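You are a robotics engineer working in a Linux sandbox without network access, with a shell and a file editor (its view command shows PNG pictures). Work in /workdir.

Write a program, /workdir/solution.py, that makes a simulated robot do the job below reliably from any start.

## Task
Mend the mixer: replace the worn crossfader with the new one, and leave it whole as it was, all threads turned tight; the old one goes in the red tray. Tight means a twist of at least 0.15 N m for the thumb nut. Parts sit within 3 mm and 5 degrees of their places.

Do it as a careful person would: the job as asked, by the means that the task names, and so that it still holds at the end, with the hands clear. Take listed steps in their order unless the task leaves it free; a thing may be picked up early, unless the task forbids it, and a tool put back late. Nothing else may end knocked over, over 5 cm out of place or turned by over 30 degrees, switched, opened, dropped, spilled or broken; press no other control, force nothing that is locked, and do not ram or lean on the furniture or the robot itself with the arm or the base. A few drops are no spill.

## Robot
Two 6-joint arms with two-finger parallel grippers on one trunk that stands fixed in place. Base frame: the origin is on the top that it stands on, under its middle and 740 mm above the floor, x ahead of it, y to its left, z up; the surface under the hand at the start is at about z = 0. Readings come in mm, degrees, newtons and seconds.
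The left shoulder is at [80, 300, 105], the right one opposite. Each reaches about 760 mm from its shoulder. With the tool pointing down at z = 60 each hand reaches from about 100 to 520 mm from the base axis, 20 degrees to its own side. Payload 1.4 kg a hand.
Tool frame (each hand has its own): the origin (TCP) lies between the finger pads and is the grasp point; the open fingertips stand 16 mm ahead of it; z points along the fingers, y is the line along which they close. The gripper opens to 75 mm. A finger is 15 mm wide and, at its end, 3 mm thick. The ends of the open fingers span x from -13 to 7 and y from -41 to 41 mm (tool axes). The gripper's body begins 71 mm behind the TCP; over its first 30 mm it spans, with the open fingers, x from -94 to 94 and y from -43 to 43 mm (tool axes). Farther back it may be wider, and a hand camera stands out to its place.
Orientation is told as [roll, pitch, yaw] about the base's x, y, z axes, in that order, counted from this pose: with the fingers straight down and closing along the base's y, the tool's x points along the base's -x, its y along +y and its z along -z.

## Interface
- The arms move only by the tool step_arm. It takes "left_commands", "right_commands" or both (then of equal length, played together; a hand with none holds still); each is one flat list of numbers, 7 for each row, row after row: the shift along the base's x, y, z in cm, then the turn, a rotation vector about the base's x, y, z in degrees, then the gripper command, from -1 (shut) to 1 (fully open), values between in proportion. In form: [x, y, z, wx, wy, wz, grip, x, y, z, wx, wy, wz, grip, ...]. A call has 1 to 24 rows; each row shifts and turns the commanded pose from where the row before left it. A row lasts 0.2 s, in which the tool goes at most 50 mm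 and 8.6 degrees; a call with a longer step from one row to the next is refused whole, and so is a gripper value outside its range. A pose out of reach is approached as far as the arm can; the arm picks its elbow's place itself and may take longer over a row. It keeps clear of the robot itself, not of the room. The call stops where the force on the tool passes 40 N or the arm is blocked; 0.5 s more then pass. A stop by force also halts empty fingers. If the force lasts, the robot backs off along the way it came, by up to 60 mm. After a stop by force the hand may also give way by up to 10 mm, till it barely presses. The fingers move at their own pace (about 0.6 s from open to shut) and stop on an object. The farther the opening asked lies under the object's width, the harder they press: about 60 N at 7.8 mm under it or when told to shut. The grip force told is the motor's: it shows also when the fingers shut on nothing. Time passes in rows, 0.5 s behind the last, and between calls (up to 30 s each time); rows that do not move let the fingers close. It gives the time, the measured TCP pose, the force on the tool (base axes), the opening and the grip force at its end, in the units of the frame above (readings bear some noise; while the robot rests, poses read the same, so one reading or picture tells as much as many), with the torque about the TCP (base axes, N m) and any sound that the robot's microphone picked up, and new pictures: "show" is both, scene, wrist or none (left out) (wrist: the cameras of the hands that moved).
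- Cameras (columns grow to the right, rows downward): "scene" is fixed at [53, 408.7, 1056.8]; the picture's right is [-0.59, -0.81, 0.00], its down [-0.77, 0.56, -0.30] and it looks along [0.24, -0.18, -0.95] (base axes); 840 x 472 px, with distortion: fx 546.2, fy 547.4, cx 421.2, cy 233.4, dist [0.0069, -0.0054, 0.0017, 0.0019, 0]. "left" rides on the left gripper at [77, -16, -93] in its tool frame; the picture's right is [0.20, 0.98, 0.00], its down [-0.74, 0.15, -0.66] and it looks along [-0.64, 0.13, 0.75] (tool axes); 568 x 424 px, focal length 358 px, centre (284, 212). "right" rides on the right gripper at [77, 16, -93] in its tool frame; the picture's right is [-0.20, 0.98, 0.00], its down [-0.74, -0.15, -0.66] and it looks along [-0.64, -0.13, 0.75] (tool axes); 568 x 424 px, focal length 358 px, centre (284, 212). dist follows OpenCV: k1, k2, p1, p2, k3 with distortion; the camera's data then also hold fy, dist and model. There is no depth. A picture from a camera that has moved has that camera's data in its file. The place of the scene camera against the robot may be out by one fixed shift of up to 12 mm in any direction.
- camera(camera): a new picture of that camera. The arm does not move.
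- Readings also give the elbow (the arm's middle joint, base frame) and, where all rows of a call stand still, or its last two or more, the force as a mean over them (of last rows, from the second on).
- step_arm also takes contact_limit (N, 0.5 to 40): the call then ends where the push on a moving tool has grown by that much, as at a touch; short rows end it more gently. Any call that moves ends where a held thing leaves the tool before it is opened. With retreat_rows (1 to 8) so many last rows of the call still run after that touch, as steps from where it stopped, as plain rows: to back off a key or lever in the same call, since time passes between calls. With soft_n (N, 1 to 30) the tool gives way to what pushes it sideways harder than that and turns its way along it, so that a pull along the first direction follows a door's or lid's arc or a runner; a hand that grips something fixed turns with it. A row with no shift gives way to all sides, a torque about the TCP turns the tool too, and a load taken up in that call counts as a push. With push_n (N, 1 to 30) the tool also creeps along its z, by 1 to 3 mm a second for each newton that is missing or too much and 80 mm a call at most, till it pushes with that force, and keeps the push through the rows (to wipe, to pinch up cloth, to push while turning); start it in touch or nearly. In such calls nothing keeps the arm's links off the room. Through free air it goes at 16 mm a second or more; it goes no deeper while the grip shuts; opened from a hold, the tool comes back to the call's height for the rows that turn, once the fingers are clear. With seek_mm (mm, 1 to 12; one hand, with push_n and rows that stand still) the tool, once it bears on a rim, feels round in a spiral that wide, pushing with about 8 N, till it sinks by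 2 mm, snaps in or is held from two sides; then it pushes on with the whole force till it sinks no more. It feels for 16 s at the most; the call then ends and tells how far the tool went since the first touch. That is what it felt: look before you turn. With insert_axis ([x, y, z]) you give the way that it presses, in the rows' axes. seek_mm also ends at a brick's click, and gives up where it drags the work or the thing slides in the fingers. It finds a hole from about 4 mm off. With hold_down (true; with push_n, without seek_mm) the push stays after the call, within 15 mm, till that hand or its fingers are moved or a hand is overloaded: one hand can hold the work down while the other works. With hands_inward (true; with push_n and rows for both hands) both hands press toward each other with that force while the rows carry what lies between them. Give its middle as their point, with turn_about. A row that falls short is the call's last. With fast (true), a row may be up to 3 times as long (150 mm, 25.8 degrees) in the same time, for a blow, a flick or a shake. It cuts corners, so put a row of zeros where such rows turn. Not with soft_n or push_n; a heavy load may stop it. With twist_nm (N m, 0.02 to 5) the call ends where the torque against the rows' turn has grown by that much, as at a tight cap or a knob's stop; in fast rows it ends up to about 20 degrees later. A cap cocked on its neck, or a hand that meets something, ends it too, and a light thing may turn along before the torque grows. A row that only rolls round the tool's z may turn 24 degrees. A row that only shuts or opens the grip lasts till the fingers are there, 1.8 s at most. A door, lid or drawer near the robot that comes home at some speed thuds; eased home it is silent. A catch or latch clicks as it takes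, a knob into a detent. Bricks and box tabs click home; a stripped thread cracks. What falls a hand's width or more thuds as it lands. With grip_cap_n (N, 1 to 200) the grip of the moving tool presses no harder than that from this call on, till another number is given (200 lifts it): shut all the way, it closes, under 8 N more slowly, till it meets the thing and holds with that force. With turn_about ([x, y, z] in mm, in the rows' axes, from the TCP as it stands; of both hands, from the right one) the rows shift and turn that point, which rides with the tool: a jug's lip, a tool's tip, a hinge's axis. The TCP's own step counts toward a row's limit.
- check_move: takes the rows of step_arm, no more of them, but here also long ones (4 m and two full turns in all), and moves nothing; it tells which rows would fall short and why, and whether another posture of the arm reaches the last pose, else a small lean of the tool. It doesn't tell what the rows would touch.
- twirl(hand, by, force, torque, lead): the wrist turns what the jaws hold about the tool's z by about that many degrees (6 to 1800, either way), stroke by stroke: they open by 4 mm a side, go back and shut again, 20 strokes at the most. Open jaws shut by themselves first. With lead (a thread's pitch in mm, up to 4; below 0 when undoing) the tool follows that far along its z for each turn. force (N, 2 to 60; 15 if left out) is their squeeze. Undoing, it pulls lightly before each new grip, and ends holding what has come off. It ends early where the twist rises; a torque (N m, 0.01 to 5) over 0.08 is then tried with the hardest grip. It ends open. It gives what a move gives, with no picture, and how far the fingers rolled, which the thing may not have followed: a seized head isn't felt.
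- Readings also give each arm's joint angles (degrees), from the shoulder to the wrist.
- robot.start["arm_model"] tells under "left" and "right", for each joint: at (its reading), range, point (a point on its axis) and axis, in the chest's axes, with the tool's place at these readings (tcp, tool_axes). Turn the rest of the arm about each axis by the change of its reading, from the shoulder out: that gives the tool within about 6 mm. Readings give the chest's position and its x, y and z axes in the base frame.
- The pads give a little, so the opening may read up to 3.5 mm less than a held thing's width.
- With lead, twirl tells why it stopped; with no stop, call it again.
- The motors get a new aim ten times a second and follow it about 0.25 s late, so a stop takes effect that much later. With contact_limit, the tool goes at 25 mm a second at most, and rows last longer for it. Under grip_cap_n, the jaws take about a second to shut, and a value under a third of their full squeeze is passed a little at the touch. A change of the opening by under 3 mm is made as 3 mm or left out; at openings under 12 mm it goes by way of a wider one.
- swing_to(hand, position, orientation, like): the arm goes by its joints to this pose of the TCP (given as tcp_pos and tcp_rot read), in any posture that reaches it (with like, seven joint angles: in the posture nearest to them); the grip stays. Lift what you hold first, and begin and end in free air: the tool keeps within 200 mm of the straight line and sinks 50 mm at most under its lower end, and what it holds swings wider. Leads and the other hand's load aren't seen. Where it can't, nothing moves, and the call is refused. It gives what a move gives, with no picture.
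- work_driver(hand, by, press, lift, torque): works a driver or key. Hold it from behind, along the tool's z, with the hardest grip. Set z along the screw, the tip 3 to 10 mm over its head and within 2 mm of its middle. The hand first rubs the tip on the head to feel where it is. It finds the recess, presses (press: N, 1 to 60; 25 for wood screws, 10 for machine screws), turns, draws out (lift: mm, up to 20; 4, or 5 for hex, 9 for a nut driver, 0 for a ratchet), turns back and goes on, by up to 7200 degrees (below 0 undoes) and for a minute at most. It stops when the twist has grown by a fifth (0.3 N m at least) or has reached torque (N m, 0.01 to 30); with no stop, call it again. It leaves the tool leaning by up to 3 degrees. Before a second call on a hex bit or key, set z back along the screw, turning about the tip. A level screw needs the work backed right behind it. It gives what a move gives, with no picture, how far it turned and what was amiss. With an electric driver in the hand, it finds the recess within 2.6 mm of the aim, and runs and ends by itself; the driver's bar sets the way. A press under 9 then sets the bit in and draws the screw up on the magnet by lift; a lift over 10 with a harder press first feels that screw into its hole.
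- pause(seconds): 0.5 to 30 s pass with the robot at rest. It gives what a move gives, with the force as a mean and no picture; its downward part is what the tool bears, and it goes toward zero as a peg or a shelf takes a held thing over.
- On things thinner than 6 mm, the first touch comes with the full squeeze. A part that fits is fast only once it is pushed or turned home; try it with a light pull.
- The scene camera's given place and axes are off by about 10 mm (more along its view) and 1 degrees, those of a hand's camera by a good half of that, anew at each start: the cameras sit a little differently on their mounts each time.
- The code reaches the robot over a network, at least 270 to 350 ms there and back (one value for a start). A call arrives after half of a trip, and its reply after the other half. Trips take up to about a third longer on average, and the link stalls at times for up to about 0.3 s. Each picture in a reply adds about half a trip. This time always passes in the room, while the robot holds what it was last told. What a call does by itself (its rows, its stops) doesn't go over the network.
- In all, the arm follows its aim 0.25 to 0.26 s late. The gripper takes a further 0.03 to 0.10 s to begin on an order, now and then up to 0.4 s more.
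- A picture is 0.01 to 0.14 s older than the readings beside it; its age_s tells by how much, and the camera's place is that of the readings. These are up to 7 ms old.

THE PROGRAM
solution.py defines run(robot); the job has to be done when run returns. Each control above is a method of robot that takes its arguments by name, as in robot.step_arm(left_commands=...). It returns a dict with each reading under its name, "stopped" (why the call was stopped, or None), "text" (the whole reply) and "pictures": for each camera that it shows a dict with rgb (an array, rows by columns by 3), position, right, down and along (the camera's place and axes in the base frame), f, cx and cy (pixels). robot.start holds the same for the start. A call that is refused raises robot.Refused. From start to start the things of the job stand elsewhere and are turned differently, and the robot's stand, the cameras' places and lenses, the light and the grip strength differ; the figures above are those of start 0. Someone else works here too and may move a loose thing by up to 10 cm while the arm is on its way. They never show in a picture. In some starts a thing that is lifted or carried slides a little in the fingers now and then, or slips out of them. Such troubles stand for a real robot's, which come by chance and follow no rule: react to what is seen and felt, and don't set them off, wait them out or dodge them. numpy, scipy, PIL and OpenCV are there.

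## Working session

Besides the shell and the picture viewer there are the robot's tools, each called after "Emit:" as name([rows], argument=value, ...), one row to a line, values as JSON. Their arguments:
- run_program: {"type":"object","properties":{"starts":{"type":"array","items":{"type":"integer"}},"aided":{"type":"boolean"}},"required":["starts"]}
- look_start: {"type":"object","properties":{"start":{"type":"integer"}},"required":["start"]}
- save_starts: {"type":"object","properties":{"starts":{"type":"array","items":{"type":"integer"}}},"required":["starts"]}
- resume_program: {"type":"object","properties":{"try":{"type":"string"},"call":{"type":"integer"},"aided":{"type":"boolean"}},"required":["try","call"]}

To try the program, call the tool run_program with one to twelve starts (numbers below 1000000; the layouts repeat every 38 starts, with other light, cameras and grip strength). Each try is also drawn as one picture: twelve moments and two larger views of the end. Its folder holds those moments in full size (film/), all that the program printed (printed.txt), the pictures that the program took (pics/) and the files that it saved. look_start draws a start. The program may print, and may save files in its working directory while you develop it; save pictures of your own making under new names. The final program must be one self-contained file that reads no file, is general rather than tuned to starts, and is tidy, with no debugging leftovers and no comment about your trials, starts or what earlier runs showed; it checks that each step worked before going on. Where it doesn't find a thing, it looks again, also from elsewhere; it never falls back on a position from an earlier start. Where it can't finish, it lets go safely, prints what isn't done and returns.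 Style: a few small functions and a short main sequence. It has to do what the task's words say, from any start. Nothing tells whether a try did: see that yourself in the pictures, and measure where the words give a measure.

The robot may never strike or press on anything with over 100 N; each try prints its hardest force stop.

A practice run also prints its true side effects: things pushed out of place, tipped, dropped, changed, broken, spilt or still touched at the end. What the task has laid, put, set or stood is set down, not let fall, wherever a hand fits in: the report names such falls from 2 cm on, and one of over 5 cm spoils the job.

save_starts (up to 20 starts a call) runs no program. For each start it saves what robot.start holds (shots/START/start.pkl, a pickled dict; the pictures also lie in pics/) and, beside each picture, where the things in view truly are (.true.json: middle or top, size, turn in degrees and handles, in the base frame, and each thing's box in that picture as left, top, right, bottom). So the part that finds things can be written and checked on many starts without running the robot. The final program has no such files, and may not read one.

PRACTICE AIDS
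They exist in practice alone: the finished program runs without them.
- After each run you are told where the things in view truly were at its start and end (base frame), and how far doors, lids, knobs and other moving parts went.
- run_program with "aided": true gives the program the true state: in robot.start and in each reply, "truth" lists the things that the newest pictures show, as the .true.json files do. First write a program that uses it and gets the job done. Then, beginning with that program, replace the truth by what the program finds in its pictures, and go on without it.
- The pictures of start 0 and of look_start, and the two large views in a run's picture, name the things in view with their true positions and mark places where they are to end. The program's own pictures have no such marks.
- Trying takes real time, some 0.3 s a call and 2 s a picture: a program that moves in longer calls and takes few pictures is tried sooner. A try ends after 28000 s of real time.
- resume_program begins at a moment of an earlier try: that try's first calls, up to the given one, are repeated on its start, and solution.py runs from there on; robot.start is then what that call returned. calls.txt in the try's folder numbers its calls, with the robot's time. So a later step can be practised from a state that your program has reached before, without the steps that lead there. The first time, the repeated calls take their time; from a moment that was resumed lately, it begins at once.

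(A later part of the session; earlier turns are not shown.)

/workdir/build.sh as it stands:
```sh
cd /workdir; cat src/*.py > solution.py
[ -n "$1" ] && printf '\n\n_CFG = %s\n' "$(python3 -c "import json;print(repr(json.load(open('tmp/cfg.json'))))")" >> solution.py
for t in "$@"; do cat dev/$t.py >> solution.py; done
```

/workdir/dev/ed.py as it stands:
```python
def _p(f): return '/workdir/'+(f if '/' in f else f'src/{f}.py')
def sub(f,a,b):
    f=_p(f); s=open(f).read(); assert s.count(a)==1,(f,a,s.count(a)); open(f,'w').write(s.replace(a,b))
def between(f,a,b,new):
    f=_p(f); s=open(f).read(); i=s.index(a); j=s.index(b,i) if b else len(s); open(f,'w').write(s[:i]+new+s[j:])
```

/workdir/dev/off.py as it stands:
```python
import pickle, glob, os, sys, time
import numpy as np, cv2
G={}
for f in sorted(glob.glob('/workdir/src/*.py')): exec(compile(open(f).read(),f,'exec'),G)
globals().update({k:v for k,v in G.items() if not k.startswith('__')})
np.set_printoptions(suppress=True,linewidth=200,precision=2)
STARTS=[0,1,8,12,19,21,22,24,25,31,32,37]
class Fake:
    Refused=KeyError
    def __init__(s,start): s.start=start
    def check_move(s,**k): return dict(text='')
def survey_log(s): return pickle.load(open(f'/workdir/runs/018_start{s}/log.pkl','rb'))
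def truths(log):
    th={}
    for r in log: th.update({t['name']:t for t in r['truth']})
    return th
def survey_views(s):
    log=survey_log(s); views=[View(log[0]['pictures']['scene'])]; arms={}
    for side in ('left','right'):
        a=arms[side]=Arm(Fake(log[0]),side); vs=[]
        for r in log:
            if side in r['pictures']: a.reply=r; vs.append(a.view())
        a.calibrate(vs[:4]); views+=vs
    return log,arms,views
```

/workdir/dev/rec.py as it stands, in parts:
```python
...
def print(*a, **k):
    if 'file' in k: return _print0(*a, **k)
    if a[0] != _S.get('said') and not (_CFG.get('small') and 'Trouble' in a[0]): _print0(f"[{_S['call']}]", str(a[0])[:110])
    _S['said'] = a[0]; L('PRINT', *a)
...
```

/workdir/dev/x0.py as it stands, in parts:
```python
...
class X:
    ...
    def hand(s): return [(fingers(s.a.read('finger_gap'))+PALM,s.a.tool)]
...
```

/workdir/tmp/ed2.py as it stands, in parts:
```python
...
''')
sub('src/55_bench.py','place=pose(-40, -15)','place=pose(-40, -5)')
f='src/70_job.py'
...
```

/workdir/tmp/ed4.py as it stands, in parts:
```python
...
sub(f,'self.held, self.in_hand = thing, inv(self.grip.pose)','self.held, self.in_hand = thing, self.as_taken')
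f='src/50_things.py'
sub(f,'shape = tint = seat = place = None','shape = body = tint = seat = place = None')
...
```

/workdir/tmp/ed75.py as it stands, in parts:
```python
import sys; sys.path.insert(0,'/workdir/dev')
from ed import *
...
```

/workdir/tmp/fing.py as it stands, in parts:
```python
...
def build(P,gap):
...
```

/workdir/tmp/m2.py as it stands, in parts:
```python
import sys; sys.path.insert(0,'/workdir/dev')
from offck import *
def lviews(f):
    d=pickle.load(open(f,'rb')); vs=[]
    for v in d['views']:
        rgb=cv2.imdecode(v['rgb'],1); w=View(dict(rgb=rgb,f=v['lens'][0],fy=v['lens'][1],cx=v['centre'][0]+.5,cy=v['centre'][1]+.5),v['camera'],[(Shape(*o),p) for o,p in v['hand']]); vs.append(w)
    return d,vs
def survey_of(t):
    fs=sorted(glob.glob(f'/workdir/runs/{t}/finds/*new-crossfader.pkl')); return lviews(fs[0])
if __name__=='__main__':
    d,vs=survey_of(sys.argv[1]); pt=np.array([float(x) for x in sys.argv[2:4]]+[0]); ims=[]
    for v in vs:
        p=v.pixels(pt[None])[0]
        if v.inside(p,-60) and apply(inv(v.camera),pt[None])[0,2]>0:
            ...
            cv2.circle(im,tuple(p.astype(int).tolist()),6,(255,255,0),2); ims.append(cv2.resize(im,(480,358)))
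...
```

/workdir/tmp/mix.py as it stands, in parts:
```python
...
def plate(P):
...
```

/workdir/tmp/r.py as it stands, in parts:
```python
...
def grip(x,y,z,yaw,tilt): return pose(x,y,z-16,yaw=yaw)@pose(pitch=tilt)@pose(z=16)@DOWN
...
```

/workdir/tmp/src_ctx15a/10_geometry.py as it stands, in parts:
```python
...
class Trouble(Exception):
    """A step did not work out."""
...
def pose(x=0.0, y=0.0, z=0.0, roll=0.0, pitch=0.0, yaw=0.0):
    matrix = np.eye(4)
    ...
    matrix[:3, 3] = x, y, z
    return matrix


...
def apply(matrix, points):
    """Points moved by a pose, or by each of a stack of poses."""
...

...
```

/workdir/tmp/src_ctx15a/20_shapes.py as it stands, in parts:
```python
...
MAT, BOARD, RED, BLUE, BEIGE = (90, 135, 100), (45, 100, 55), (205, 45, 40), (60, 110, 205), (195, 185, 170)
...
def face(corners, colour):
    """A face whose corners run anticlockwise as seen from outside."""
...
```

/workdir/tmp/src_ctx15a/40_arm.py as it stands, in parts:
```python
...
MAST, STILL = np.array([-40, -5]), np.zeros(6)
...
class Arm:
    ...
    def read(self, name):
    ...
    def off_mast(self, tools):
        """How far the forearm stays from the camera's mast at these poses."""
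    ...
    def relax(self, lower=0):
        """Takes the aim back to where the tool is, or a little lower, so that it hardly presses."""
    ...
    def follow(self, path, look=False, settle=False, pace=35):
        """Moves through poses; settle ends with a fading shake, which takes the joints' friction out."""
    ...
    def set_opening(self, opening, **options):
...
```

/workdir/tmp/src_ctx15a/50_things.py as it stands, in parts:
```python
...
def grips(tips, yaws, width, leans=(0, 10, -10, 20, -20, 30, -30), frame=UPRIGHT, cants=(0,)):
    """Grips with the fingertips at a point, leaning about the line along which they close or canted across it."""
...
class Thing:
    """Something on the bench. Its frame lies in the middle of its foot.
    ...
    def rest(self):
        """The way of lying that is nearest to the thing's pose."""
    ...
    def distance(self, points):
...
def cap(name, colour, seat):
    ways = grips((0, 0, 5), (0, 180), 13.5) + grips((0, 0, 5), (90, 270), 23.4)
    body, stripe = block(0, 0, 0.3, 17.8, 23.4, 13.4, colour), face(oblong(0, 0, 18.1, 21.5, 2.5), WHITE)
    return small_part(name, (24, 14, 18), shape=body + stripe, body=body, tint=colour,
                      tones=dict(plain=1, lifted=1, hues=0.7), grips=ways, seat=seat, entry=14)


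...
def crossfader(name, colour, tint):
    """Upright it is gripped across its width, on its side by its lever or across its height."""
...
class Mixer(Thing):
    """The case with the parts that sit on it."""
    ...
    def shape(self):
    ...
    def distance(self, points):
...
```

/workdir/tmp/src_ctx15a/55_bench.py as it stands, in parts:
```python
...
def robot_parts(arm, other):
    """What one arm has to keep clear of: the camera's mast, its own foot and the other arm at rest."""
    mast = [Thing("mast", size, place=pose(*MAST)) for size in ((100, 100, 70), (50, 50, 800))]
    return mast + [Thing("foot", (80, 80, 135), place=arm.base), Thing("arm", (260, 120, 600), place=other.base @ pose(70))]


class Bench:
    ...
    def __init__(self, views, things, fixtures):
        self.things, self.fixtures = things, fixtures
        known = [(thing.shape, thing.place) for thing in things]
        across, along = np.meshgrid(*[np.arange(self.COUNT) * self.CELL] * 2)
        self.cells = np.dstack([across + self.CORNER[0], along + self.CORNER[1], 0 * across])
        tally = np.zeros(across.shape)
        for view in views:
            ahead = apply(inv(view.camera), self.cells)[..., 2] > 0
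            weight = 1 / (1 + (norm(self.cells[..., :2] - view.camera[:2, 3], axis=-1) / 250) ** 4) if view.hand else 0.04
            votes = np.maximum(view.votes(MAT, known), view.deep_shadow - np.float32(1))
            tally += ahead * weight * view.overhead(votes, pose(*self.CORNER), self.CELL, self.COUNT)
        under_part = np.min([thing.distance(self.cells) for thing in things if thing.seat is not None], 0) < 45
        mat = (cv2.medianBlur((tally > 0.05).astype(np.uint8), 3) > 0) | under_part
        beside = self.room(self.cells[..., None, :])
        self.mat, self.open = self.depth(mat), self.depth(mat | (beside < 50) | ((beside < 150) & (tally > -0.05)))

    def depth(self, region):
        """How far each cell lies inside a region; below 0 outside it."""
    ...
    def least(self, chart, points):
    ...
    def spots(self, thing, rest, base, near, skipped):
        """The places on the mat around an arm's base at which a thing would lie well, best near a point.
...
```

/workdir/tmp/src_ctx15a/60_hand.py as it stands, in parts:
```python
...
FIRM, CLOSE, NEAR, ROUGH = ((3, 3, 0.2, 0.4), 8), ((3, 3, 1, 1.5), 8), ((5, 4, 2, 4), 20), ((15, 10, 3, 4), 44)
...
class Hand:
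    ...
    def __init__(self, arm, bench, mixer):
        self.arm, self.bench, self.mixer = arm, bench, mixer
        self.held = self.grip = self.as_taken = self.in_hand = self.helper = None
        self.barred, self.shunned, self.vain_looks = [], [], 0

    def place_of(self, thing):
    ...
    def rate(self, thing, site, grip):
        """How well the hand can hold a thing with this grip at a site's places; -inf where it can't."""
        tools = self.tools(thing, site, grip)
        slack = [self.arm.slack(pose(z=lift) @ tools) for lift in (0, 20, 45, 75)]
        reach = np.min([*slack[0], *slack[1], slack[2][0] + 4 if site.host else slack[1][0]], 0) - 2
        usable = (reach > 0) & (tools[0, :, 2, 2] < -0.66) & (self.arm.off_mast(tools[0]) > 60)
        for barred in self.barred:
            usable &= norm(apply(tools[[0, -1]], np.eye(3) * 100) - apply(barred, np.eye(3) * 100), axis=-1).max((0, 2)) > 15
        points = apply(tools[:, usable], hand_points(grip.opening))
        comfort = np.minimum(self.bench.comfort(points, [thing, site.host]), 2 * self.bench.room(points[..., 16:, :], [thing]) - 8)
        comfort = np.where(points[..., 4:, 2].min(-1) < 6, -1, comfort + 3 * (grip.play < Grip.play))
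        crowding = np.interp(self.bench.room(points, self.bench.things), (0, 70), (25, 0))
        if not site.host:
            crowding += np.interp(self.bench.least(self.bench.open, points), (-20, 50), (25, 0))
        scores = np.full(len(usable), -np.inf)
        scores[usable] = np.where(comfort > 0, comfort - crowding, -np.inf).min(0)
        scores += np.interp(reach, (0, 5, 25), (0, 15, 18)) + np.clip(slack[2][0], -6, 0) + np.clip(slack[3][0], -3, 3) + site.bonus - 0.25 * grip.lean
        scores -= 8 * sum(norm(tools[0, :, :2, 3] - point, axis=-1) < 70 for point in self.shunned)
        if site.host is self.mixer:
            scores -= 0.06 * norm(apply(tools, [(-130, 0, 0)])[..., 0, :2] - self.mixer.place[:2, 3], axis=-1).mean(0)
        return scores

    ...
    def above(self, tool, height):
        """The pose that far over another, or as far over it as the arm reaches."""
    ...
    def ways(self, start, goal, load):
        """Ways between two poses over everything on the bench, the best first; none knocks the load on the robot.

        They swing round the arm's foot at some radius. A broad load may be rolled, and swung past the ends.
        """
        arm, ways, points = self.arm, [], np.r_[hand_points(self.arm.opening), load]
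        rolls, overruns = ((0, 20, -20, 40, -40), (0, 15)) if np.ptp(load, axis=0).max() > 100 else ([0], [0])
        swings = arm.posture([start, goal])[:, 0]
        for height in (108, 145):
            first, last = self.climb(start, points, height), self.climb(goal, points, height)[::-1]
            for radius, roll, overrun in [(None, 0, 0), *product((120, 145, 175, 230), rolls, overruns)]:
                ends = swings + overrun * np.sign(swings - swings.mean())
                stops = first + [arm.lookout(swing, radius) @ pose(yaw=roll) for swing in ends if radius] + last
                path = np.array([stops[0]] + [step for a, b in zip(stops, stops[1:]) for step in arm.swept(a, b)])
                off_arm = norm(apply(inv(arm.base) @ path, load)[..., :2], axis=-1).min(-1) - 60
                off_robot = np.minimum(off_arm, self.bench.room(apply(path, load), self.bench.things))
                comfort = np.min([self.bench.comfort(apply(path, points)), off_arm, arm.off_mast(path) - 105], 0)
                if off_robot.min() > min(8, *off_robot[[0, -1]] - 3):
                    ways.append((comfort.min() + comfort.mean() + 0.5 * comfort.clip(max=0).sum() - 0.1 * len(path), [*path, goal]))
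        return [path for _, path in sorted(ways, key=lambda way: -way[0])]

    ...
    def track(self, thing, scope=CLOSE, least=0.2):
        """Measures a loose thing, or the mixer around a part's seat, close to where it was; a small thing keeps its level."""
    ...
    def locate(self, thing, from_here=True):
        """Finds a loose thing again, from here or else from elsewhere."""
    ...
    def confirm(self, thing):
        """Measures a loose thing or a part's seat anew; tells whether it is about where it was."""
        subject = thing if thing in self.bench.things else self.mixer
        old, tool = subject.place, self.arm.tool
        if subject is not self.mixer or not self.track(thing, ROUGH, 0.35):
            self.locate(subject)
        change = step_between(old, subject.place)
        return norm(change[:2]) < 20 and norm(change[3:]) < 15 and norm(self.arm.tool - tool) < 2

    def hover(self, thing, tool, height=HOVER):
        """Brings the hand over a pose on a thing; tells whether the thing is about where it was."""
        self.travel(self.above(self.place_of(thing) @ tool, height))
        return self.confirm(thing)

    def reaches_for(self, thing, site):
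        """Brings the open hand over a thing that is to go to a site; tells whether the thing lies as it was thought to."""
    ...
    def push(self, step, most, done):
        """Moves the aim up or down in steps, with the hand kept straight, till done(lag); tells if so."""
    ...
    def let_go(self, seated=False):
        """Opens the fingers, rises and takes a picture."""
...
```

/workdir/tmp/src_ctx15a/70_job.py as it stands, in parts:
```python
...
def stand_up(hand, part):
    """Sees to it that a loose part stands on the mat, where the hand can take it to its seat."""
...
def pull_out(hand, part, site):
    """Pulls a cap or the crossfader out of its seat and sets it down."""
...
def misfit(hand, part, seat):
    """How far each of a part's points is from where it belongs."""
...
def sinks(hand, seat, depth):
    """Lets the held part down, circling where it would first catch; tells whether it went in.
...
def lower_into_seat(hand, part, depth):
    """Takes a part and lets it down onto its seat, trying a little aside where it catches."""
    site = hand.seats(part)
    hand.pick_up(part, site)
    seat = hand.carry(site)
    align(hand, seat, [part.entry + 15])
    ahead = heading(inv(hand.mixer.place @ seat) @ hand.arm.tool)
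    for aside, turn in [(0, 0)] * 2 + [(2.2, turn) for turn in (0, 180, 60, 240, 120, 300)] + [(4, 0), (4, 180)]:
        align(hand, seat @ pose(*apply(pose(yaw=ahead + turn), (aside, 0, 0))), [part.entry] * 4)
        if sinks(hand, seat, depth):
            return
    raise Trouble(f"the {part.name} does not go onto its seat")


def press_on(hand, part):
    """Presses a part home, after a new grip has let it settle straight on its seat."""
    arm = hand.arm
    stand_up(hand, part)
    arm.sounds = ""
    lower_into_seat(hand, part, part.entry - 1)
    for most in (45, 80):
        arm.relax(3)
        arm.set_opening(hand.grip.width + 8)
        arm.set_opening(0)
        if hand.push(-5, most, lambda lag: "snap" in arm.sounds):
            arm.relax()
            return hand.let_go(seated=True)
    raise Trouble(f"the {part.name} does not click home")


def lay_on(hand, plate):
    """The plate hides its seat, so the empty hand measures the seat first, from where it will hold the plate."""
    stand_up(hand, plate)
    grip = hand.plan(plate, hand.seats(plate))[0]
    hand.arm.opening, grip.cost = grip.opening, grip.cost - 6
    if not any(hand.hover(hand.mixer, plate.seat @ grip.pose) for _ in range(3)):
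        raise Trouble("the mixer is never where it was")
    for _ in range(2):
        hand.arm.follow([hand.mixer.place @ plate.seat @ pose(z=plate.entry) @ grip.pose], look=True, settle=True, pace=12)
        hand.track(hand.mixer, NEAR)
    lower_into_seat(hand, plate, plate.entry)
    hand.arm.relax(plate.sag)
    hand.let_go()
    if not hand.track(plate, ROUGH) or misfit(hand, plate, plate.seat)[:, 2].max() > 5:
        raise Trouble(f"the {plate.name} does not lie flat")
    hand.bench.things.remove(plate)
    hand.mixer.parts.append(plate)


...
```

```bash
cd /workdir && cat > tmp/ed76.py <<'E'
import sys; sys.path.insert(0,'/workdir/dev')
from ed import *
sub('55_bench','''    """What one arm has to keep clear of: the camera's mast, its own foot and the other arm at rest."""
    mast = [Thing("mast", size, place=pose(*MAST)) for size in ((100, 100, 70), (50, 50, 800))]
    return mast + [Thing("foot", (80, 80, 135), place=arm.base), Thing("arm", (260, 120, 600), place=other.base @ pose(70))]
''','''    """What one arm has to keep clear of: first its own foot, then the camera's mast and the other arm at rest."""
    mast = [Thing("mast", size, place=pose(*MAST)) for size in ((100, 100, 70), (50, 50, 800))]
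    return [Thing("foot", (80, 80, 135), place=arm.base), *mast, Thing("arm", (260, 120, 600), place=other.base @ pose(70))]
''')
sub('55_bench','''        self.mat, self.open = self.depth(mat), self.depth(mat | (beside < 50) | ((beside < 150) & (tally > -0.05)))
''','''        hidden = (beside < 50) | (fixtures[0].distance(self.cells) < 85) | ((beside < 150) & (tally > -0.05))
        self.mat, self.open = self.depth(mat), self.depth(mat | hidden)
''')
sub('60_hand','''                comfort = np.min([self.bench.comfort(apply(path, points)), off_arm, arm.off_mast(path) - 105], 0)
''','''                swept = apply(path, points)
                known = 10 + 0.25 * self.bench.least(self.bench.open, swept)
                comfort = np.min([self.bench.comfort(swept), known, off_arm, arm.off_mast(path) - 105], 0)
''')
sub('60_hand','''(-20, 50), (25, 0))''','''(-80, -20, 50), (70, 25, 0))''')
sub('60_hand','''        """Measures a loose thing or a part's seat anew; tells whether it is about where it was."""
        subject = thing if thing in self.bench.things else self.mixer
        old, tool = subject.place, self.arm.tool
        if subject is not self.mixer or not self.track(thing, ROUGH, 0.35):
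            self.locate(subject)
''','''        """Measures a loose thing or a part's seat anew; tells whether it is about where it was.

        Where a corner of the mixer shows too little, the whole is sought from farther off; then less will do.
        """
        subject = thing if thing in self.bench.things else self.mixer
        old, tool = subject.place, self.arm.tool
        if subject is not self.mixer:
            self.locate(subject)
        elif self.track(thing, ROUGH, max(0.32 - 0.06 * self.doubts, 0.2)):
            self.doubts = 0
        else:
            self.doubts += 1
            self.locate(subject, from_here=False)
''')
sub('60_hand','''        self.barred, self.shunned, self.vain_looks = [], [], 0
''','''        self.barred, self.shunned, self.vain_looks, self.doubts = [], [], 0, 0
''')
sub('70_job','''    hand.arm.relax(plate.sag)
''','''    hand.arm.relax(5)
''')
sub('50_things','''    ways = grips((0, 0, 5), (0, 180), 13.5) + grips((0, 0, 5), (90, 270), 23.4)
''','''    ways = grips((0, 0, 5), (0, 180), 13.5) + [replace(grip, cost=0.5 * grip.lean) for grip in grips((0, 0, 5), (90, 270), 23.4)]
''')
between('70_job','def press_on(','def lay_on(','''def clicks(hand, most):
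    """Presses down till a part snaps home, the fingers slide along it or the force gets high; tells whether it snapped."""
    arm, floor = hand.arm, hand.arm.tool[2, 3] - 5
    hand.push(-5, most, lambda lag: "snap" in arm.sounds or arm.tool[2, 3] < floor or arm.read("ft_force")[2] > 34)
    return "snap" in arm.sounds


def press_top(hand, part):
    """Presses on a part's top with the lowest edge of the shut fingertips; tells whether it snapped home."""
    arm, height = hand.arm, max(face[0][:, 2].max() for face in part.shape.faces)
    arm.set_opening(0)
    tool = hand.grip.pose.copy()
    tool[:3, 3] = (0, 0, height) - tool[:3, :3] @ (np.clip(-60 * tool[2, 0], -6, 6), 0, 16)
    for lift in (15, 8, 8):
        arm.follow([pose(z=lift) @ hand.place_of(part) @ tool], look=True, settle=True, pace=12)
        hand.track(part, NEAR)
    snapped = hand.push(-3, 40, lambda lag: lag > 8) and clicks(hand, 80)
    arm.relax(-15)
    hand.let_go()
    return snapped


def press_on(hand, part):
    """Presses a part home, after a new grip has let it settle straight on its seat; or else from above."""
    arm = hand.arm
    stand_up(hand, part)
    arm.sounds = ""
    lower_into_seat(hand, part, part.entry - 1)
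    for most in (45, 80):
        arm.relax(3)
        arm.set_opening(hand.grip.width + 8)
        arm.set_opening(0)
        if clicks(hand, most):
            break
    arm.relax()
    hand.let_go(seated=True)
    if "snap" not in arm.sounds and not press_top(hand, part):
        pull_out(hand, part, hand.spots(part))
        raise Trouble(f"the {part.name} does not click home")


''')
E
python3 tmp/ed76.py; grep -n "def fader_shape" -A16 src/20_shapes.py; grep -n "^class Shape" -A30 src/20_shapes.py; cat dev/ck.py
```

```text
130:def fader_shape(colour):
131-    body = block(0, 0, 0, 2, 80, 19, MAT) + block(0, 0, 2, 21.7, 83.6, 19.6, colour)
132-    return body + face(oblong(0, 0, 21.75, 54, 3), SLOT) + block(0, 0, 21.7, 38, 7.8, 2, SILVER)
133-
134-
135-def tray_shape():
136-    rim = circle(0, 0, 25, 20, 12) @ pose(yaw=-15)[:3, :3]
137-    rim[:, :2] += np.sign(rim[:, :2]) * (65, 45)
138-    return solid([rim * (0.93, 0.9, 0), rim], RED)
139-
140-
141-PALM = block(-30, 0, -100, -66, 96, 110, FINGER)
11:class Shape:
12-    """Flat coloured faces, and thin dark lines printed on them."""
13-
14-    def __init__(self, faces=(), lines=()):
15-        self.faces, self.lines = list(faces), list(lines)
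16-
17-    def __add__(self, other):
18-        return Shape(self.faces + other.faces, self.lines + other.lines)
19-
20-    def at(self, place):
21-        faces = [(apply(place, corners), place[:3, :3] @ normal, colour) for corners, normal, colour in self.faces]
22-        return Shape(faces, [apply(place, line) for line in self.lines])
23-
24-    def shaded(self, place, light=0.6):
25-        """The shape as it looks in light from above."""
26-        return Shape([(corners, normal, colour if place[2, :3] @ normal > 0.6 else tuple(light * np.array(colour)))
27-                      for corners, normal, colour in self.faces], self.lines)
28-
29-    def outline(self, eye):
30-        """The edges that part two colours as seen from this point, and which of them are lines."""
31-        edges = Counter()
32-        for corners, normal, colour in self.faces:
33-            if normal @ (eye - corners[0]) > 0:
34-                keys = list(map(tuple, corners.round(4).tolist()))
35-                edges.update((min(a, b), max(a, b), colour) for a, b in zip(keys, keys[1:] + keys[:1]))
36-        ends = list(dict.fromkeys(key[:2] for key, count in edges.items() if count == 1))
37-        return np.array(ends + self.lines), np.arange(len(ends) + len(self.lines)) >= len(ends)
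38-
39-
40-def face(corners, colour):
41-    """A face whose corners run anticlockwise as seen from outside."""
"""ck.py [last=N] TRY:STEP ... : sets up resumes; prints call numbers"""
import sys,json,re
cfg=dict(resume=[])
for a in sys.argv[1:]:
    if '=' in a: cfg[a.split('=')[0]]=int(a.split('=')[1]); continue
    t,k=a.split(':')
    l=next(l for l in open(f'/workdir/runs/{t}/log.txt') if f'] STEP {k} ' in l)
    cfg['resume'].append({'try':t,'step':int(k),**json.loads(l[l.index('{'):])}); print(t,'call',l[1:l.index('|')],l[:l.index('{')])
json.dump(cfg,open('/workdir/tmp/cfg.json','w'))
```

```bash
cd /workdir && grep -h "SINKS new crossfader True" runs/04[16]_*/log.txt | sed 's/.*True//; s/entry.*//' | tr -d '\n' | sed 's/  */ /g'; echo; grep -h "SINKS .* cap True" runs/04[16]_*/log.txt | sed 's/.*True//; s/\].*//' | awk '{printf "%s ", $NF}'
```

```text
 [-0.6 -1.1 1.3] [0.9 0.2 0.6] [ 1.5 -0.1 0.2] [-0.3 -0.1 3.6] [-0.8 0.1 -1.3] [ 0.2 0.6 -0.3] [0. 0.9 0.6] [-1.4 1.3 2.8] [-0.5 0.4 0.4] [ 1.1 -0. 0.1] [ 1.1 -0.7 0.7] [ 0.7 -0.3 1.4] [-0.4 0.1 0.8] [0.3 0. 0.9] [-0.8 -0.3 -0.1] [-0.4 -0.8 2.2] [-0.7 -0.6 1. ] [-1. -0.1 -0.9] [-0.5 -0.6 0.4] [-0.7 1. 0.7] [ 0.6 -0.2 0.3] 
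3.1 2.7 2.9 2.3 2.6 2. 2.8 2.2 2.6 2.6 4.5 4.3 3.2 1.6 3.6 3. 2.4 2.9 2.1 4.2 3.9 4.1 2.7 2.1 2.3 2.6 2.5 1.8 2.5 2.3 1.9 1.7 2.5 1.5 1.7 1.9 2.2 1.9 0.1 2.1 0.9 1.1 1.9 1.6 1. 1.4 2.9 1.5 0.8 1.6 1.2 2.3 1.3 1.3 1.6 1.8 1.7 1.6 2. 1.7 
```

```bash
cd /workdir && cat > tmp/ed77.py <<'E'
import sys; sys.path.insert(0,'/workdir/dev')
from ed import *
between('70_job','def press_on(','def lay_on(','''def press_on(hand, part):
    """Presses a part home, after a new grip has let it settle straight; from above, if it stands steady and the grip fails."""
    arm = hand.arm
    stand_up(hand, part)
    arm.sounds = ""
    seat = lower_into_seat(hand, part, part.entry - 1)
    steady = part.small or misfit(hand, part, seat)[:, 2].mean() < 3
    for most in (45, 80):
        arm.relax(3)
        arm.set_opening(hand.grip.width + 8)
        arm.set_opening(0)
        if clicks(hand, most):
            arm.relax()
            return hand.let_go(seated=True)
    if steady:
        if press_top(hand, part):
            return
        pull_out(hand, part, hand.spots(part))
    raise Trouble(f"the {part.name} does not click home")


''')
sub('70_job','''    arm, height = hand.arm, max(face[0][:, 2].max() for face in part.shape.faces)
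    arm.set_opening(0)
''','''    arm, height = hand.arm, max(face[0][:, 2].max() for face in part.shape.faces)
    arm.relax()
    hand.let_go(seated=True)
    arm.set_opening(0)
''')
sub('70_job','''        if sinks(hand, seat, depth):
            return
''','''        if sinks(hand, seat, depth):
            return seat
''')
sub('70_job','''    """Takes a part and lets it down onto its seat, trying a little aside where it catches."""''','''    """Takes a part and lets it down onto a seat, which it gives; it tries a little aside where the part catches."""''')
E
python3 tmp/ed77.py
cat > dev/top.py <<'E'


_clicks0 = clicks
def clicks(hand, most):
    return False if hand.held else _clicks0(hand, most)
E
python3 dev/ck.py cap=1500 046_start259:12 046_start253:12 046_start222:12; cat tmp/cfg.json | head -c 300
```

```text
046_start259 call 817 [817|2069] STEP 12 press_on left cap 
046_start253 call 567 [567|1786] STEP 12 press_on left cap 
046_start222 call 739 [739|2266] STEP 12 press_on left cap 
{"resume": [{"try": "046_start259", "step": 12, "side": "left", "tcp": [173.0, 152.6, 130.1]}, {"try": "046_start253", "step": 12, "side": "right", "tcp": [361.2, -85.7, 132.7]}, {"try": "046_start222", "step": 12, "side": "left", "tcp": [173.3, 290.3, 128.1]}], "cap": 1500}
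```

```bash
cd /workdir && python3 dev/ck.py cap=4500 && sh build.sh && cat > tmp/q1.py <<'E'
import sys; sys.path.insert(0,'/workdir/dev')
from off import *
np.set_printoptions(suppress=True,precision=1)
m=Mixer()
for part in (m.caps[0],crossfader('n',BLUE,BLUE)):
    height=max(face[0][:,2].max() for face in part.shape.faces)
    for g in part.grips[:5]+part.grips[14:17]:
        tool=g.pose.copy(); tool[:3,3]=(0,0,height)-tool[:3,:3]@(np.clip(-60*tool[2,0],-6,6),0,16)
        print(part.name,g.lean,g.cost,apply(tool,[(-6.5,0,16),(6.8,0,16)]).ravel())
E
python3 tmp/q1.py; python3 tmp/m8.py 046_start212 046_start215 046_start250 046_start253 046_start259 046_start222 046_start209 046_start205
```

```text
left cap 0 0 [ 6.5  0.  18.1 -6.8  0.  18.1]
left cap 10 0 [  0.5   0.   18.  -12.6   0.   20.3]
left cap 10 0 [12.3  0.  20.3 -0.8  0.  18. ]
left cap 20 0 [  0.5   0.   17.9 -12.    0.   22.5]
left cap 20 0 [11.7  0.  22.4 -0.8  0.  17.8]
left cap 0 0.0 [ 0.   6.5 18.1 -0.  -6.8 18.1]
left cap 10 5.0 [  0.    0.5  18.   -0.  -12.6  20.3]
left cap 10 5.0 [ 0.  12.3 20.3 -0.  -0.8 18. ]
n 0 0 [ 6.5  0.  38.  -6.8  0.  38. ]
n 10 0 [  0.5   0.   37.9 -12.6   0.   40.2]
n 10 0 [12.3  0.  40.2 -0.8  0.  37.9]
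n 20 0 [  0.5   0.   37.8 -12.    0.   42.4]
n 20 0 [11.7  0.  42.3 -0.8  0.  37.7]
046_start212 117 r30>[  97 -121] left c 0 right  0 red ca 0 left n 20/135 right  0/135 face p 10 margin 49/42
046_start253 82 r30>[  97 -122] left c 0 right  10 red ca 10 left n 20/135 right  0/135 face p 0 margin 49/35
046_start222 94 l0>[-92 228] l30>[480 183] left c 10 right  0 red ca 0 left n 0/135 right  10/135 face p 0 margin 30/21
046_start205 52 l0>[132 -88] l30>[178  23] left c 0 right  0 red ca 0 left n 0/135 right  10/135 face p 0 margin 45/39
046_start215 105 r30>[ 117 -141] left c 10 right  10 red ca 20 left n 20/135 right  10/135 face p 0 margin 54/35
046_start250 90 r30>[  97 -121] left c 0 right  0 red ca 0 left n 20/135 right  0/135 face p 10 margin 49/43
046_start259 81 r65>[-308  128] l30>[-117  179] left c 10 right  0 red ca 0 left n 0/135 right  10/135 face p 10 margin 37/30
046_start209 91 r20>[ 128 -152] l30>[-69 183] l30>[-137  179] left c 0 right  20 red ca 0 left n 0/135 right  10/135 face p 0 margin 21/5
```

View /workdir/tmp/o.png

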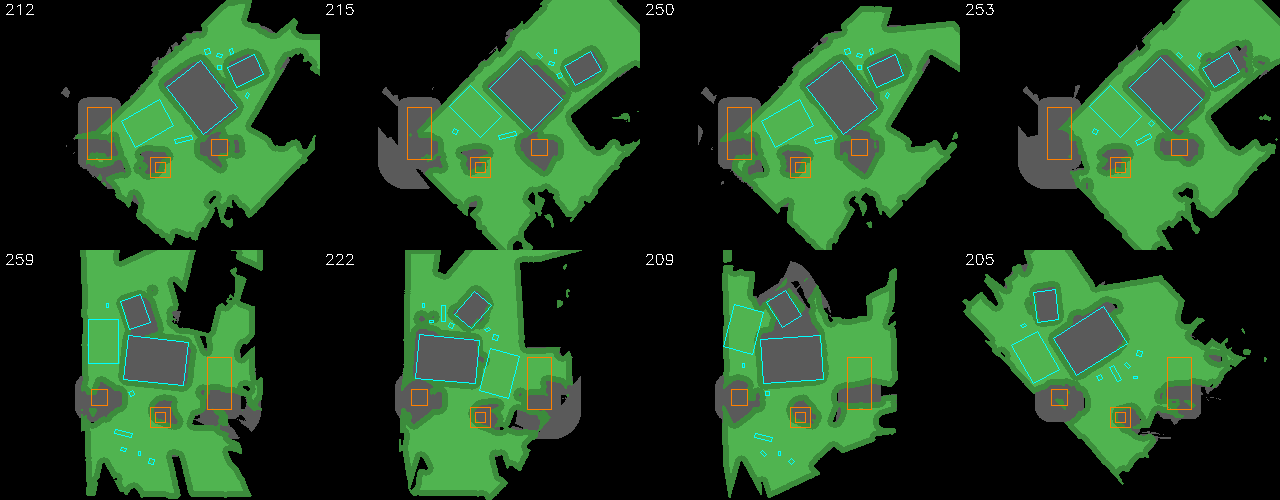

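```bash
cd /workdir
rm -rf runs/04[0-2]_*/pics runs/038_*/pics runs/046_*/pics; du -sh runs; python3 dev/ck.py cap=4800 && sh build.sh rec top && python3 -c "import ast;ast.parse(open('solution.py').read())"
```

```text
2.9G	runs
```

Emit:
run_program(starts=[212,215,259,222,274,290,303,288,291])

```text
start 212: the program ran to its end; ended at 2821 s after 1019 calls; force stops 0; side effects: none; picture: runs/047_start212/film.png
truly, at the start (base frame, mm): scratch mixer middle [312.0, -217.0, 38.0], turned 127.0 degrees; face plate middle [372.0, -172.0, 69.0], turned 127.0 degrees; new crossfader middle [136.0, -111.0, 10.0], turned -164.0 degrees; thumb nut middle [461.0, -212.0, 69.0], turned 127.0 degrees; black fader cap middle [364.0, -223.0, 72.0], turned 127.0 degrees; thumb nut middle [358.0, -76.0, 69.0], turned 127.0 degrees; black fader cap middle [321.0, -166.0, 72.0], turned 127.0 degrees; red fader cap middle [398.0, -153.0, 72.0], turned 127.0 degrees; worn crossfader middle [398.0, -153.0, 54.0], turned 127.0 degrees; scrap tray top [447.0, -440.0, 4.0], turned 114.0 degrees; red tray middle [447.0, -440.0, 13.0], turned 114.0 degrees; leaflet middle [290.0, -652.0, 133.0], turned 148.0 degrees
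truly, at the end (base frame, mm): scratch mixer middle [312.0, -217.0, 38.0], turned 127.0 degrees; face plate middle [372.0, -173.0, 69.0], turned 127.0 degrees; new crossfader middle [398.0, -153.0, 54.0], turned -53.0 degrees; thumb nut middle [461.0, -212.0, 69.0], turned -130.0 degrees; black fader cap middle [364.0, -223.0, 72.0], turned 127.0 degrees; thumb nut middle [358.0, -76.0, 69.0], turned -172.0 degrees; black fader cap middle [321.0, -166.0, 72.0], turned 127.0 degrees; red fader cap middle [398.0, -153.0, 72.0], turned 127.0 degrees; worn crossfader middle [448.0, -437.0, 23.0], turned -67.0 degrees; scrap tray top [447.0, -440.0, 4.0], turned 114.0 degrees; red tray middle [447.0, -440.0, 13.0], turned 114.0 degrees; leaflet middle [290.0, -652.0, 133.0], turned 148.0 degrees
[777] Trouble: the red cap does not click home.
[922] Trouble: the fingers do not get around the red cap.
[1019] The mixer is mended.

start 215: the program ran to its end; ended at 3543 s after 1405 calls; force stops 0; side effects: none; picture: runs/047_start215/film.png
truly, at the start (base frame, mm): scratch mixer middle [328.0, -227.0, 38.0], turned 132.0 degrees; face plate middle [383.0, -177.0, 69.0], turned 132.0 degrees; new crossfader middle [147.0, -125.0, 10.0], turned 157.0 degrees; thumb nut middle [475.0, -208.0, 69.0], turned 132.0 degrees; black fader cap middle [380.0, -228.0, 72.0], turned 132.0 degrees; thumb nut middle [361.0, -82.0, 69.0], turned 132.0 degrees; black fader cap middle [332.0, -175.0, 72.0], turned 132.0 degrees; red fader cap middle [407.0, -155.0, 72.0], turned 132.0 degrees; worn crossfader middle [407.0, -155.0, 54.0], turned 132.0 degrees; scrap tray top [451.0, -519.0, 4.0], turned 118.0 degrees; red tray middle [451.0, -519.0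, 13.0], turned 118.0 degrees; leaflet middle [269.0, -677.0, 133.0], turned 127.0 degrees
truly, at the end (base frame, mm): scratch mixer middle [327.0, -227.0, 38.0], turned 133.0 degrees; face plate middle [384.0, -177.0, 69.0], turned 133.0 degrees; new crossfader middle [406.0, -155.0, 54.0], turned 133.0 degrees; thumb nut middle [475.0, -207.0, 69.0], turned -114.0 degrees; black fader cap middle [380.0, -228.0, 72.0], turned 133.0 degrees; thumb nut middle [360.0, -82.0, 69.0], turned -131.0 degrees; black fader cap middle [331.0, -175.0, 72.0], turned 133.0 degrees; red fader cap middle [406.0, -155.0, 72.0], turned -47.0 degrees; worn crossfader middle [451.0, -521.0, 23.0], turned -107.0 degrees; scrap tray top [451.0, -519.0, 4.0], turned 118.0 degrees; red tray middle [451.0, -519.0, 13.0], turned 118.0 degrees; leaflet middle [269.0, -677.0, 133.0], turned 127.0 degrees
[354] Trouble: a pose is out of reach.
[863] Trouble: the red cap does not click home.
[911] Trouble: a pose is out of reach.
[1035] Trouble: the red cap does not click home.
[1405] The mixer is mended.

start 259: the program ran to its end; ended at 2676 s after 1695 calls; force stops 0; side effects: none; picture: runs/047_start259/film.png
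truly, at the start (base frame, mm): scratch mixer middle [240.0, 23.0, 38.0], turned 172.0 degrees; face plate middle [249.0, 97.0, 69.0], turned 172.0 degrees; new crossfader middle [25.0, -137.0, 10.0], turned 107.0 degrees; thumb nut middle [340.0, 133.0, 69.0], turned 172.0 degrees; black fader cap middle [280.0, 56.0, 72.0], turned 172.0 degrees; thumb nut middle [171.0, 155.0, 69.0], turned 172.0 degrees; black fader cap middle [209.0, 65.0, 72.0], turned 172.0 degrees; red fader cap middle [254.0, 129.0, 72.0], turned 172.0 degrees; scrap tray top [482.0, 111.0, 4.0], turned -162.0 degrees; red tray middle [482.0, 111.0, 13.0], turned -162.0 degrees; leaflet middle [611.0, -208.0, 133.0], turned 166.0 degrees
truly, at the end (base frame, mm): scratch mixer middle [239.0, 23.0, 38.0], turned 173.0 degrees; face plate middle [250.0, 97.0, 69.0], turned 173.0 degrees; new crossfader middle [253.0, 130.0, 54.0], turned -7.0 degrees; thumb nut middle [121.0, 196.0, 8.0], turned -93.0 degrees; black fader cap middle [519.0, 261.0, 9.0], turned 179.0 degrees; thumb nut middle [-242.0, 45.0, 8.0], turned 74.0 degrees; black fader cap middle [-161.0, 167.0, 9.0], turned 148.0 degrees; red fader cap middle [-201.0, 106.0, 9.0], turned 179.0 degrees; worn crossfader middle [484.0, 113.0, 23.0], turned 48.0 degrees; scrap tray top [482.0, 111.0, 4.0], turned -162.0 degrees; cable tie tub middle [-70.0, -420.0, 56.0], turned 180.0 degrees; red tray middle [482.0, 111.0, 13.0], turned -162.0 degrees; jack packet middle [-190.0, -410.0, 20.0], turned -173.0 degrees
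[248] Trouble: a pose is out of reach.
[1532] Trouble: there is no way to move the left nut.
[1695] Not done: screw on the left nut, screw on the right nut, press on the left cap, press on the right cap, press

start 222: the program ran to its end; ended at 2393 s after 857 calls; force stops 0; side effects: none; picture: runs/047_start222/film.png
truly, at the start (base frame, mm): scratch mixer middle [253.0, 168.0, 38.0], turned 177.0 degrees; face plate middle [257.0, 242.0, 69.0], turned 177.0 degrees; new crossfader middle [122.0, -106.0, 10.0], turned -63.0 degrees; thumb nut middle [345.0, 285.0, 69.0], turned 177.0 degrees; black fader cap middle [291.0, 204.0, 72.0], turned 177.0 degrees; thumb nut middle [175.0, 294.0, 69.0], turned 177.0 degrees; black fader cap middle [219.0, 208.0, 72.0], turned 177.0 degrees; red fader cap middle [259.0, 274.0, 72.0], turned 177.0 degrees; worn crossfader middle [259.0, 274.0, 54.0], turned 177.0 degrees; scrap tray top [506.0, 53.0, 4.0], turned 141.0 degrees; leaflet middle [523.0, -322.0, 133.0], turned -178.0 degrees; red tray middle [506.0, 53.0, 13.0], turned 141.0 degrees
truly, at the end (base frame, mm): scratch mixer middle [254.0, 168.0, 38.0], turned 177.0 degrees; face plate middle [257.0, 242.0, 69.0], turned 176.0 degrees; new crossfader middle [260.0, 275.0, 54.0], turned -3.0 degrees; thumb nut middle [346.0, 285.0, 69.0], turned 46.0 degrees; black fader cap middle [292.0, 204.0, 72.0], turned -3.0 degrees; thumb nut middle [176.0, 294.0, 69.0], turned -84.0 degrees; black fader cap middle [220.0, 208.0, 72.0], turned 176.0 degrees; red fader cap middle [260.0, 275.0, 72.0], turned 177.0 degrees; worn crossfader middle [496.0, 60.0, 23.0], turned 36.0 degrees; scrap tray top [506.0, 53.0, 4.0], turned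 141.0 degrees; leaflet middle [523.0, -322.0, 133.0], turned -178.0 degrees; red tray middle [506.0, 53.0, 13.0], turned 141.0 degrees
[653] Trouble: a pose is out of reach.
[857] The mixer is mended.

start 274: the program ran to its end; ended at 3067 s after 1053 calls; force stops 0; side effects: none; picture: runs/047_start274/film.png
truly, at the start (base frame, mm): scratch mixer middle [378.0, -279.0, 38.0], turned -40.0 degrees; face plate middle [329.0, -336.0, 69.0], turned -40.0 degrees; new crossfader middle [625.0, -299.0, 10.0], turned 101.0 degrees; thumb nut middle [234.0, -317.0, 69.0], turned -40.0 degrees; black fader cap middle [326.0, -285.0, 72.0], turned -40.0 degrees; thumb nut middle [364.0, -427.0, 69.0], turned -40.0 degrees; black fader cap middle [381.0, -331.0, 72.0], turned -40.0 degrees; red fader cap middle [309.0, -361.0, 72.0], turned -40.0 degrees; worn crossfader middle [309.0, -361.0, 54.0], turned -40.0 degrees; scrap tray top [161.0, -120.0, 4.0], turned -20.0 degrees; red tray middle [161.0, -120.0, 13.0], turned -20.0 degrees; leaflet middle [440.0, 224.0, 133.0], turned -56.0 degrees
truly, at the end (base frame, mm): scratch mixer middle [377.0, -279.0, 38.0], turned -40.0 degrees; face plate middle [329.0, -336.0, 69.0], turned -40.0 degrees; thumb nut middle [233.0, -317.0, 69.0], turned 44.0 degrees; black fader cap middle [325.0, -285.0, 72.0], turned -41.0 degrees; black fader cap middle [379.0, -332.0, 72.0], turned -40.0 degrees; worn crossfader middle [166.0, -119.0, 23.0], turned 160.0 degrees; scrap tray top [161.0, -120.0, 4.0], turned -20.0 degrees; red tray middle [161.0, -120.0, 13.0], turned -20.0 degrees; leaflet middle [440.0, 224.0, 133.0], turned -56.0 degrees
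[389] Trouble: the new crossfader does not click home.
[555] Trouble: the face plate does not go onto its seat.
[1053] The mixer is mended.

start 290: the program ran to its end; ended at 2402 s after 991 calls; force stops 0; side effects: none; picture: runs/047_start290/film.png
truly, at the start (base frame, mm): scratch mixer middle [408.0, -188.0, 38.0], turned -38.0 degrees; face plate middle [363.0, -247.0, 69.0], turned -38.0 degrees; new crossfader middle [483.0, -421.0, 10.0], turned -36.0 degrees; thumb nut middle [267.0, -233.0, 69.0], turned -38.0 degrees; black fader cap middle [357.0, -196.0, 72.0], turned -38.0 degrees; thumb nut middle [401.0, -336.0, 69.0], turned -38.0 degrees; black fader cap middle [414.0, -240.0, 72.0], turned -38.0 degrees; red fader cap middle [343.0, -273.0, 72.0], turned -38.0 degrees; worn crossfader middle [343.0, -273.0, 54.0], turned -38.0 degrees; leaflet middle [466.0, 242.0, 133.0], turned -47.0 degrees; red tray middle [243.0, 17.0, 13.0], turned -68.0 degrees
truly, at the end (base frame, mm): scratch mixer middle [409.0, -189.0, 38.0], turned -37.0 degrees; face plate middle [365.0, -249.0, 69.0], turned -37.0 degrees; new crossfader middle [344.0, -275.0, 54.0], turned -37.0 degrees; thumb nut middle [268.0, -236.0, 69.0], turned 92.0 degrees; black fader cap middle [357.0, -198.0, 72.0], turned -37.0 degrees; thumb nut middle [403.0, -338.0, 69.0], turned 48.0 degrees; black fader cap middle [415.0, -241.0, 72.0], turned -37.0 degrees; red fader cap middle [344.0, -275.0, 72.0], turned -37.0 degrees; leaflet middle [466.0, 242.0, 133.0], turned -47.0 degrees; red tray middle [243.0, 17.0, 13.0], turned -68.0 degrees
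[38] Trouble: the fingers do not get around the new crossfader.
[57] Trouble: stopped in row 5 (right hand): the held thing left the tool; the commanded pose is now the measured o
[553] Trouble: a pose is out of reach.
[991] The mixer is mended.

start 303: the program ran to its end; ended at 3353 s after 1308 calls; force stops 0; side effects: none; picture: runs/047_start303/film.png
truly, at the start (base frame, mm): scratch mixer middle [368.0, -209.0, 38.0], turned 128.0 degrees; face plate middle [427.0, -163.0, 69.0], turned 128.0 degrees; new crossfader middle [-9.0, -195.0, 10.0], turned -117.0 degrees; thumb nut middle [516.0, -202.0, 69.0], turned 128.0 degrees; black fader cap middle [420.0, -214.0, 72.0], turned 128.0 degrees; thumb nut middle [412.0, -67.0, 69.0], turned 128.0 degrees; black fader cap middle [376.0, -157.0, 72.0], turned 128.0 degrees; red fader cap middle [452.0, -144.0, 72.0], turned 128.0 degrees; worn crossfader middle [452.0, -144.0, 54.0], turned 128.0 degrees; scrap tray top [417.0, -571.0, 4.0], turned 157.0 degrees; red tray middle [417.0, -571.0, 13.0], turned 157.0 degrees
truly, at the end (base frame, mm): scratch mixer middle [367.0, -209.0, 38.0], turned 128.0 degrees; face plate middle [427.0, -164.0, 69.0], turned 128.0 degrees; new crossfader middle [452.0, -144.0, 54.0], turned -52.0 degrees; thumb nut middle [516.0, -202.0, 69.0], turned -137.0 degrees; black fader cap middle [419.0, -214.0, 72.0], turned 129.0 degrees; thumb nut middle [412.0, -67.0, 69.0], turned -132.0 degrees; black fader cap middle [375.0, -158.0, 72.0], turned 128.0 degrees; red fader cap middle [300.0, -432.0, 9.0], turned 140.0 degrees; worn crossfader middle [424.0, -576.0, 23.0], turned 157.0 degrees; scrap tray top [417.0, -571.0, 4.0], turned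 157.0 degrees; red tray middle [417.0, -571.0, 13.0], turned 157.0 degrees
[824] Trouble: the red cap does not click home.
[869] Trouble: a pose is out of reach.
[1012] Trouble: the red cap does not click home.
[1149] Trouble: a pose is out of reach.
[1300] Trouble: the red cap does not click home.
[1308] Not done: press on the red cap.

start 288: the program ran to its end; ended at 2741 s after 1015 calls; force stops 0; side effects: none; picture: runs/047_start288/film.png
truly, at the start (base frame, mm): scratch mixer middle [312.0, -217.0, 38.0], turned 127.0 degrees; face plate middle [372.0, -172.0, 69.0], turned 127.0 degrees; new crossfader middle [136.0, -111.0, 10.0], turned -164.0 degrees; thumb nut middle [461.0, -212.0, 69.0], turned 127.0 degrees; black fader cap middle [364.0, -223.0, 72.0], turned 127.0 degrees; thumb nut middle [358.0, -76.0, 69.0], turned 127.0 degrees; black fader cap middle [321.0, -166.0, 72.0], turned 127.0 degrees; red fader cap middle [398.0, -153.0, 72.0], turned 127.0 degrees; worn crossfader middle [398.0, -153.0, 54.0], turned 127.0 degrees; scrap tray top [447.0, -440.0, 4.0], turned 114.0 degrees; red tray middle [447.0, -440.0, 13.0], turned 114.0 degrees; leaflet middle [290.0, -652.0, 133.0], turned 148.0 degrees
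truly, at the end (base frame, mm): scratch mixer middle [312.0, -215.0, 38.0], turned 128.0 degrees; face plate middle [371.0, -170.0, 69.0], turned 128.0 degrees; new crossfader middle [397.0, -150.0, 54.0], turned 128.0 degrees; thumb nut middle [460.0, -208.0, 69.0], turned -165.0 degrees; black fader cap middle [364.0, -221.0, 72.0], turned 127.0 degrees; thumb nut middle [357.0, -73.0, 69.0], turned -132.0 degrees; black fader cap middle [320.0, -164.0, 72.0], turned 128.0 degrees; red fader cap middle [397.0, -150.0, 72.0], turned 127.0 degrees; worn crossfader middle [449.0, -438.0, 23.0], turned -67.0 degrees; scrap tray top [447.0, -440.0, 4.0], turned 114.0 degrees; red tray middle [447.0, -440.0, 13.0], turned 114.0 degrees; leaflet middle [290.0, -652.0, 133.0], turned 148.0 degrees
[364] Trouble: a pose is out of reach.
[740] Trouble: the left cap does not click home.
[952] Trouble: the red cap does not click home.
[1015] The mixer is mended.

start 291: the program ran to its end; ended at 2151 s after 773 calls; force stops 0; side effects: none; picture: runs/047_start291/film.png
truly, at the start (base frame, mm): scratch mixer middle [328.0, -227.0, 38.0], turned 132.0 degrees; face plate middle [383.0, -177.0, 69.0], turned 132.0 degrees; new crossfader middle [147.0, -125.0, 10.0], turned 157.0 degrees; thumb nut middle [475.0, -208.0, 69.0], turned 132.0 degrees; black fader cap middle [380.0, -228.0, 72.0], turned 132.0 degrees; thumb nut middle [361.0, -82.0, 69.0], turned 132.0 degrees; black fader cap middle [332.0, -175.0, 72.0], turned 132.0 degrees; red fader cap middle [407.0, -155.0, 72.0], turned 132.0 degrees; worn crossfader middle [407.0, -155.0, 54.0], turned 132.0 degrees; scrap tray top [451.0, -519.0, 4.0], turned 118.0 degrees;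 red tray middle [451.0, -519.0, 13.0], turned 118.0 degrees; leaflet middle [269.0, -677.0, 133.0], turned 127.0 degrees
truly, at the end (base frame, mm): scratch mixer middle [328.0, -227.0, 38.0], turned 132.0 degrees; face plate middle [382.0, -176.0, 69.0], turned 132.0 degrees; thumb nut middle [475.0, -208.0, 69.0], turned -101.0 degrees; black fader cap middle [380.0, -228.0, 72.0], turned 132.0 degrees; thumb nut middle [361.0, -82.0, 69.0], turned -124.0 degrees; black fader cap middle [332.0, -175.0, 72.0], turned 133.0 degrees; red fader cap middle [407.0, -155.0, 72.0], turned 132.0 degrees; worn crossfader middle [450.0, -520.0, 23.0], turned -107.0 degrees; scrap tray top [451.0, -519.0, 4.0], turned 118.0 degrees; red tray middle [451.0, -519.0, 13.0], turned 118.0 degrees; leaflet middle [269.0, -677.0, 133.0], turned 127.0 degrees
[773] The mixer is mended.
```

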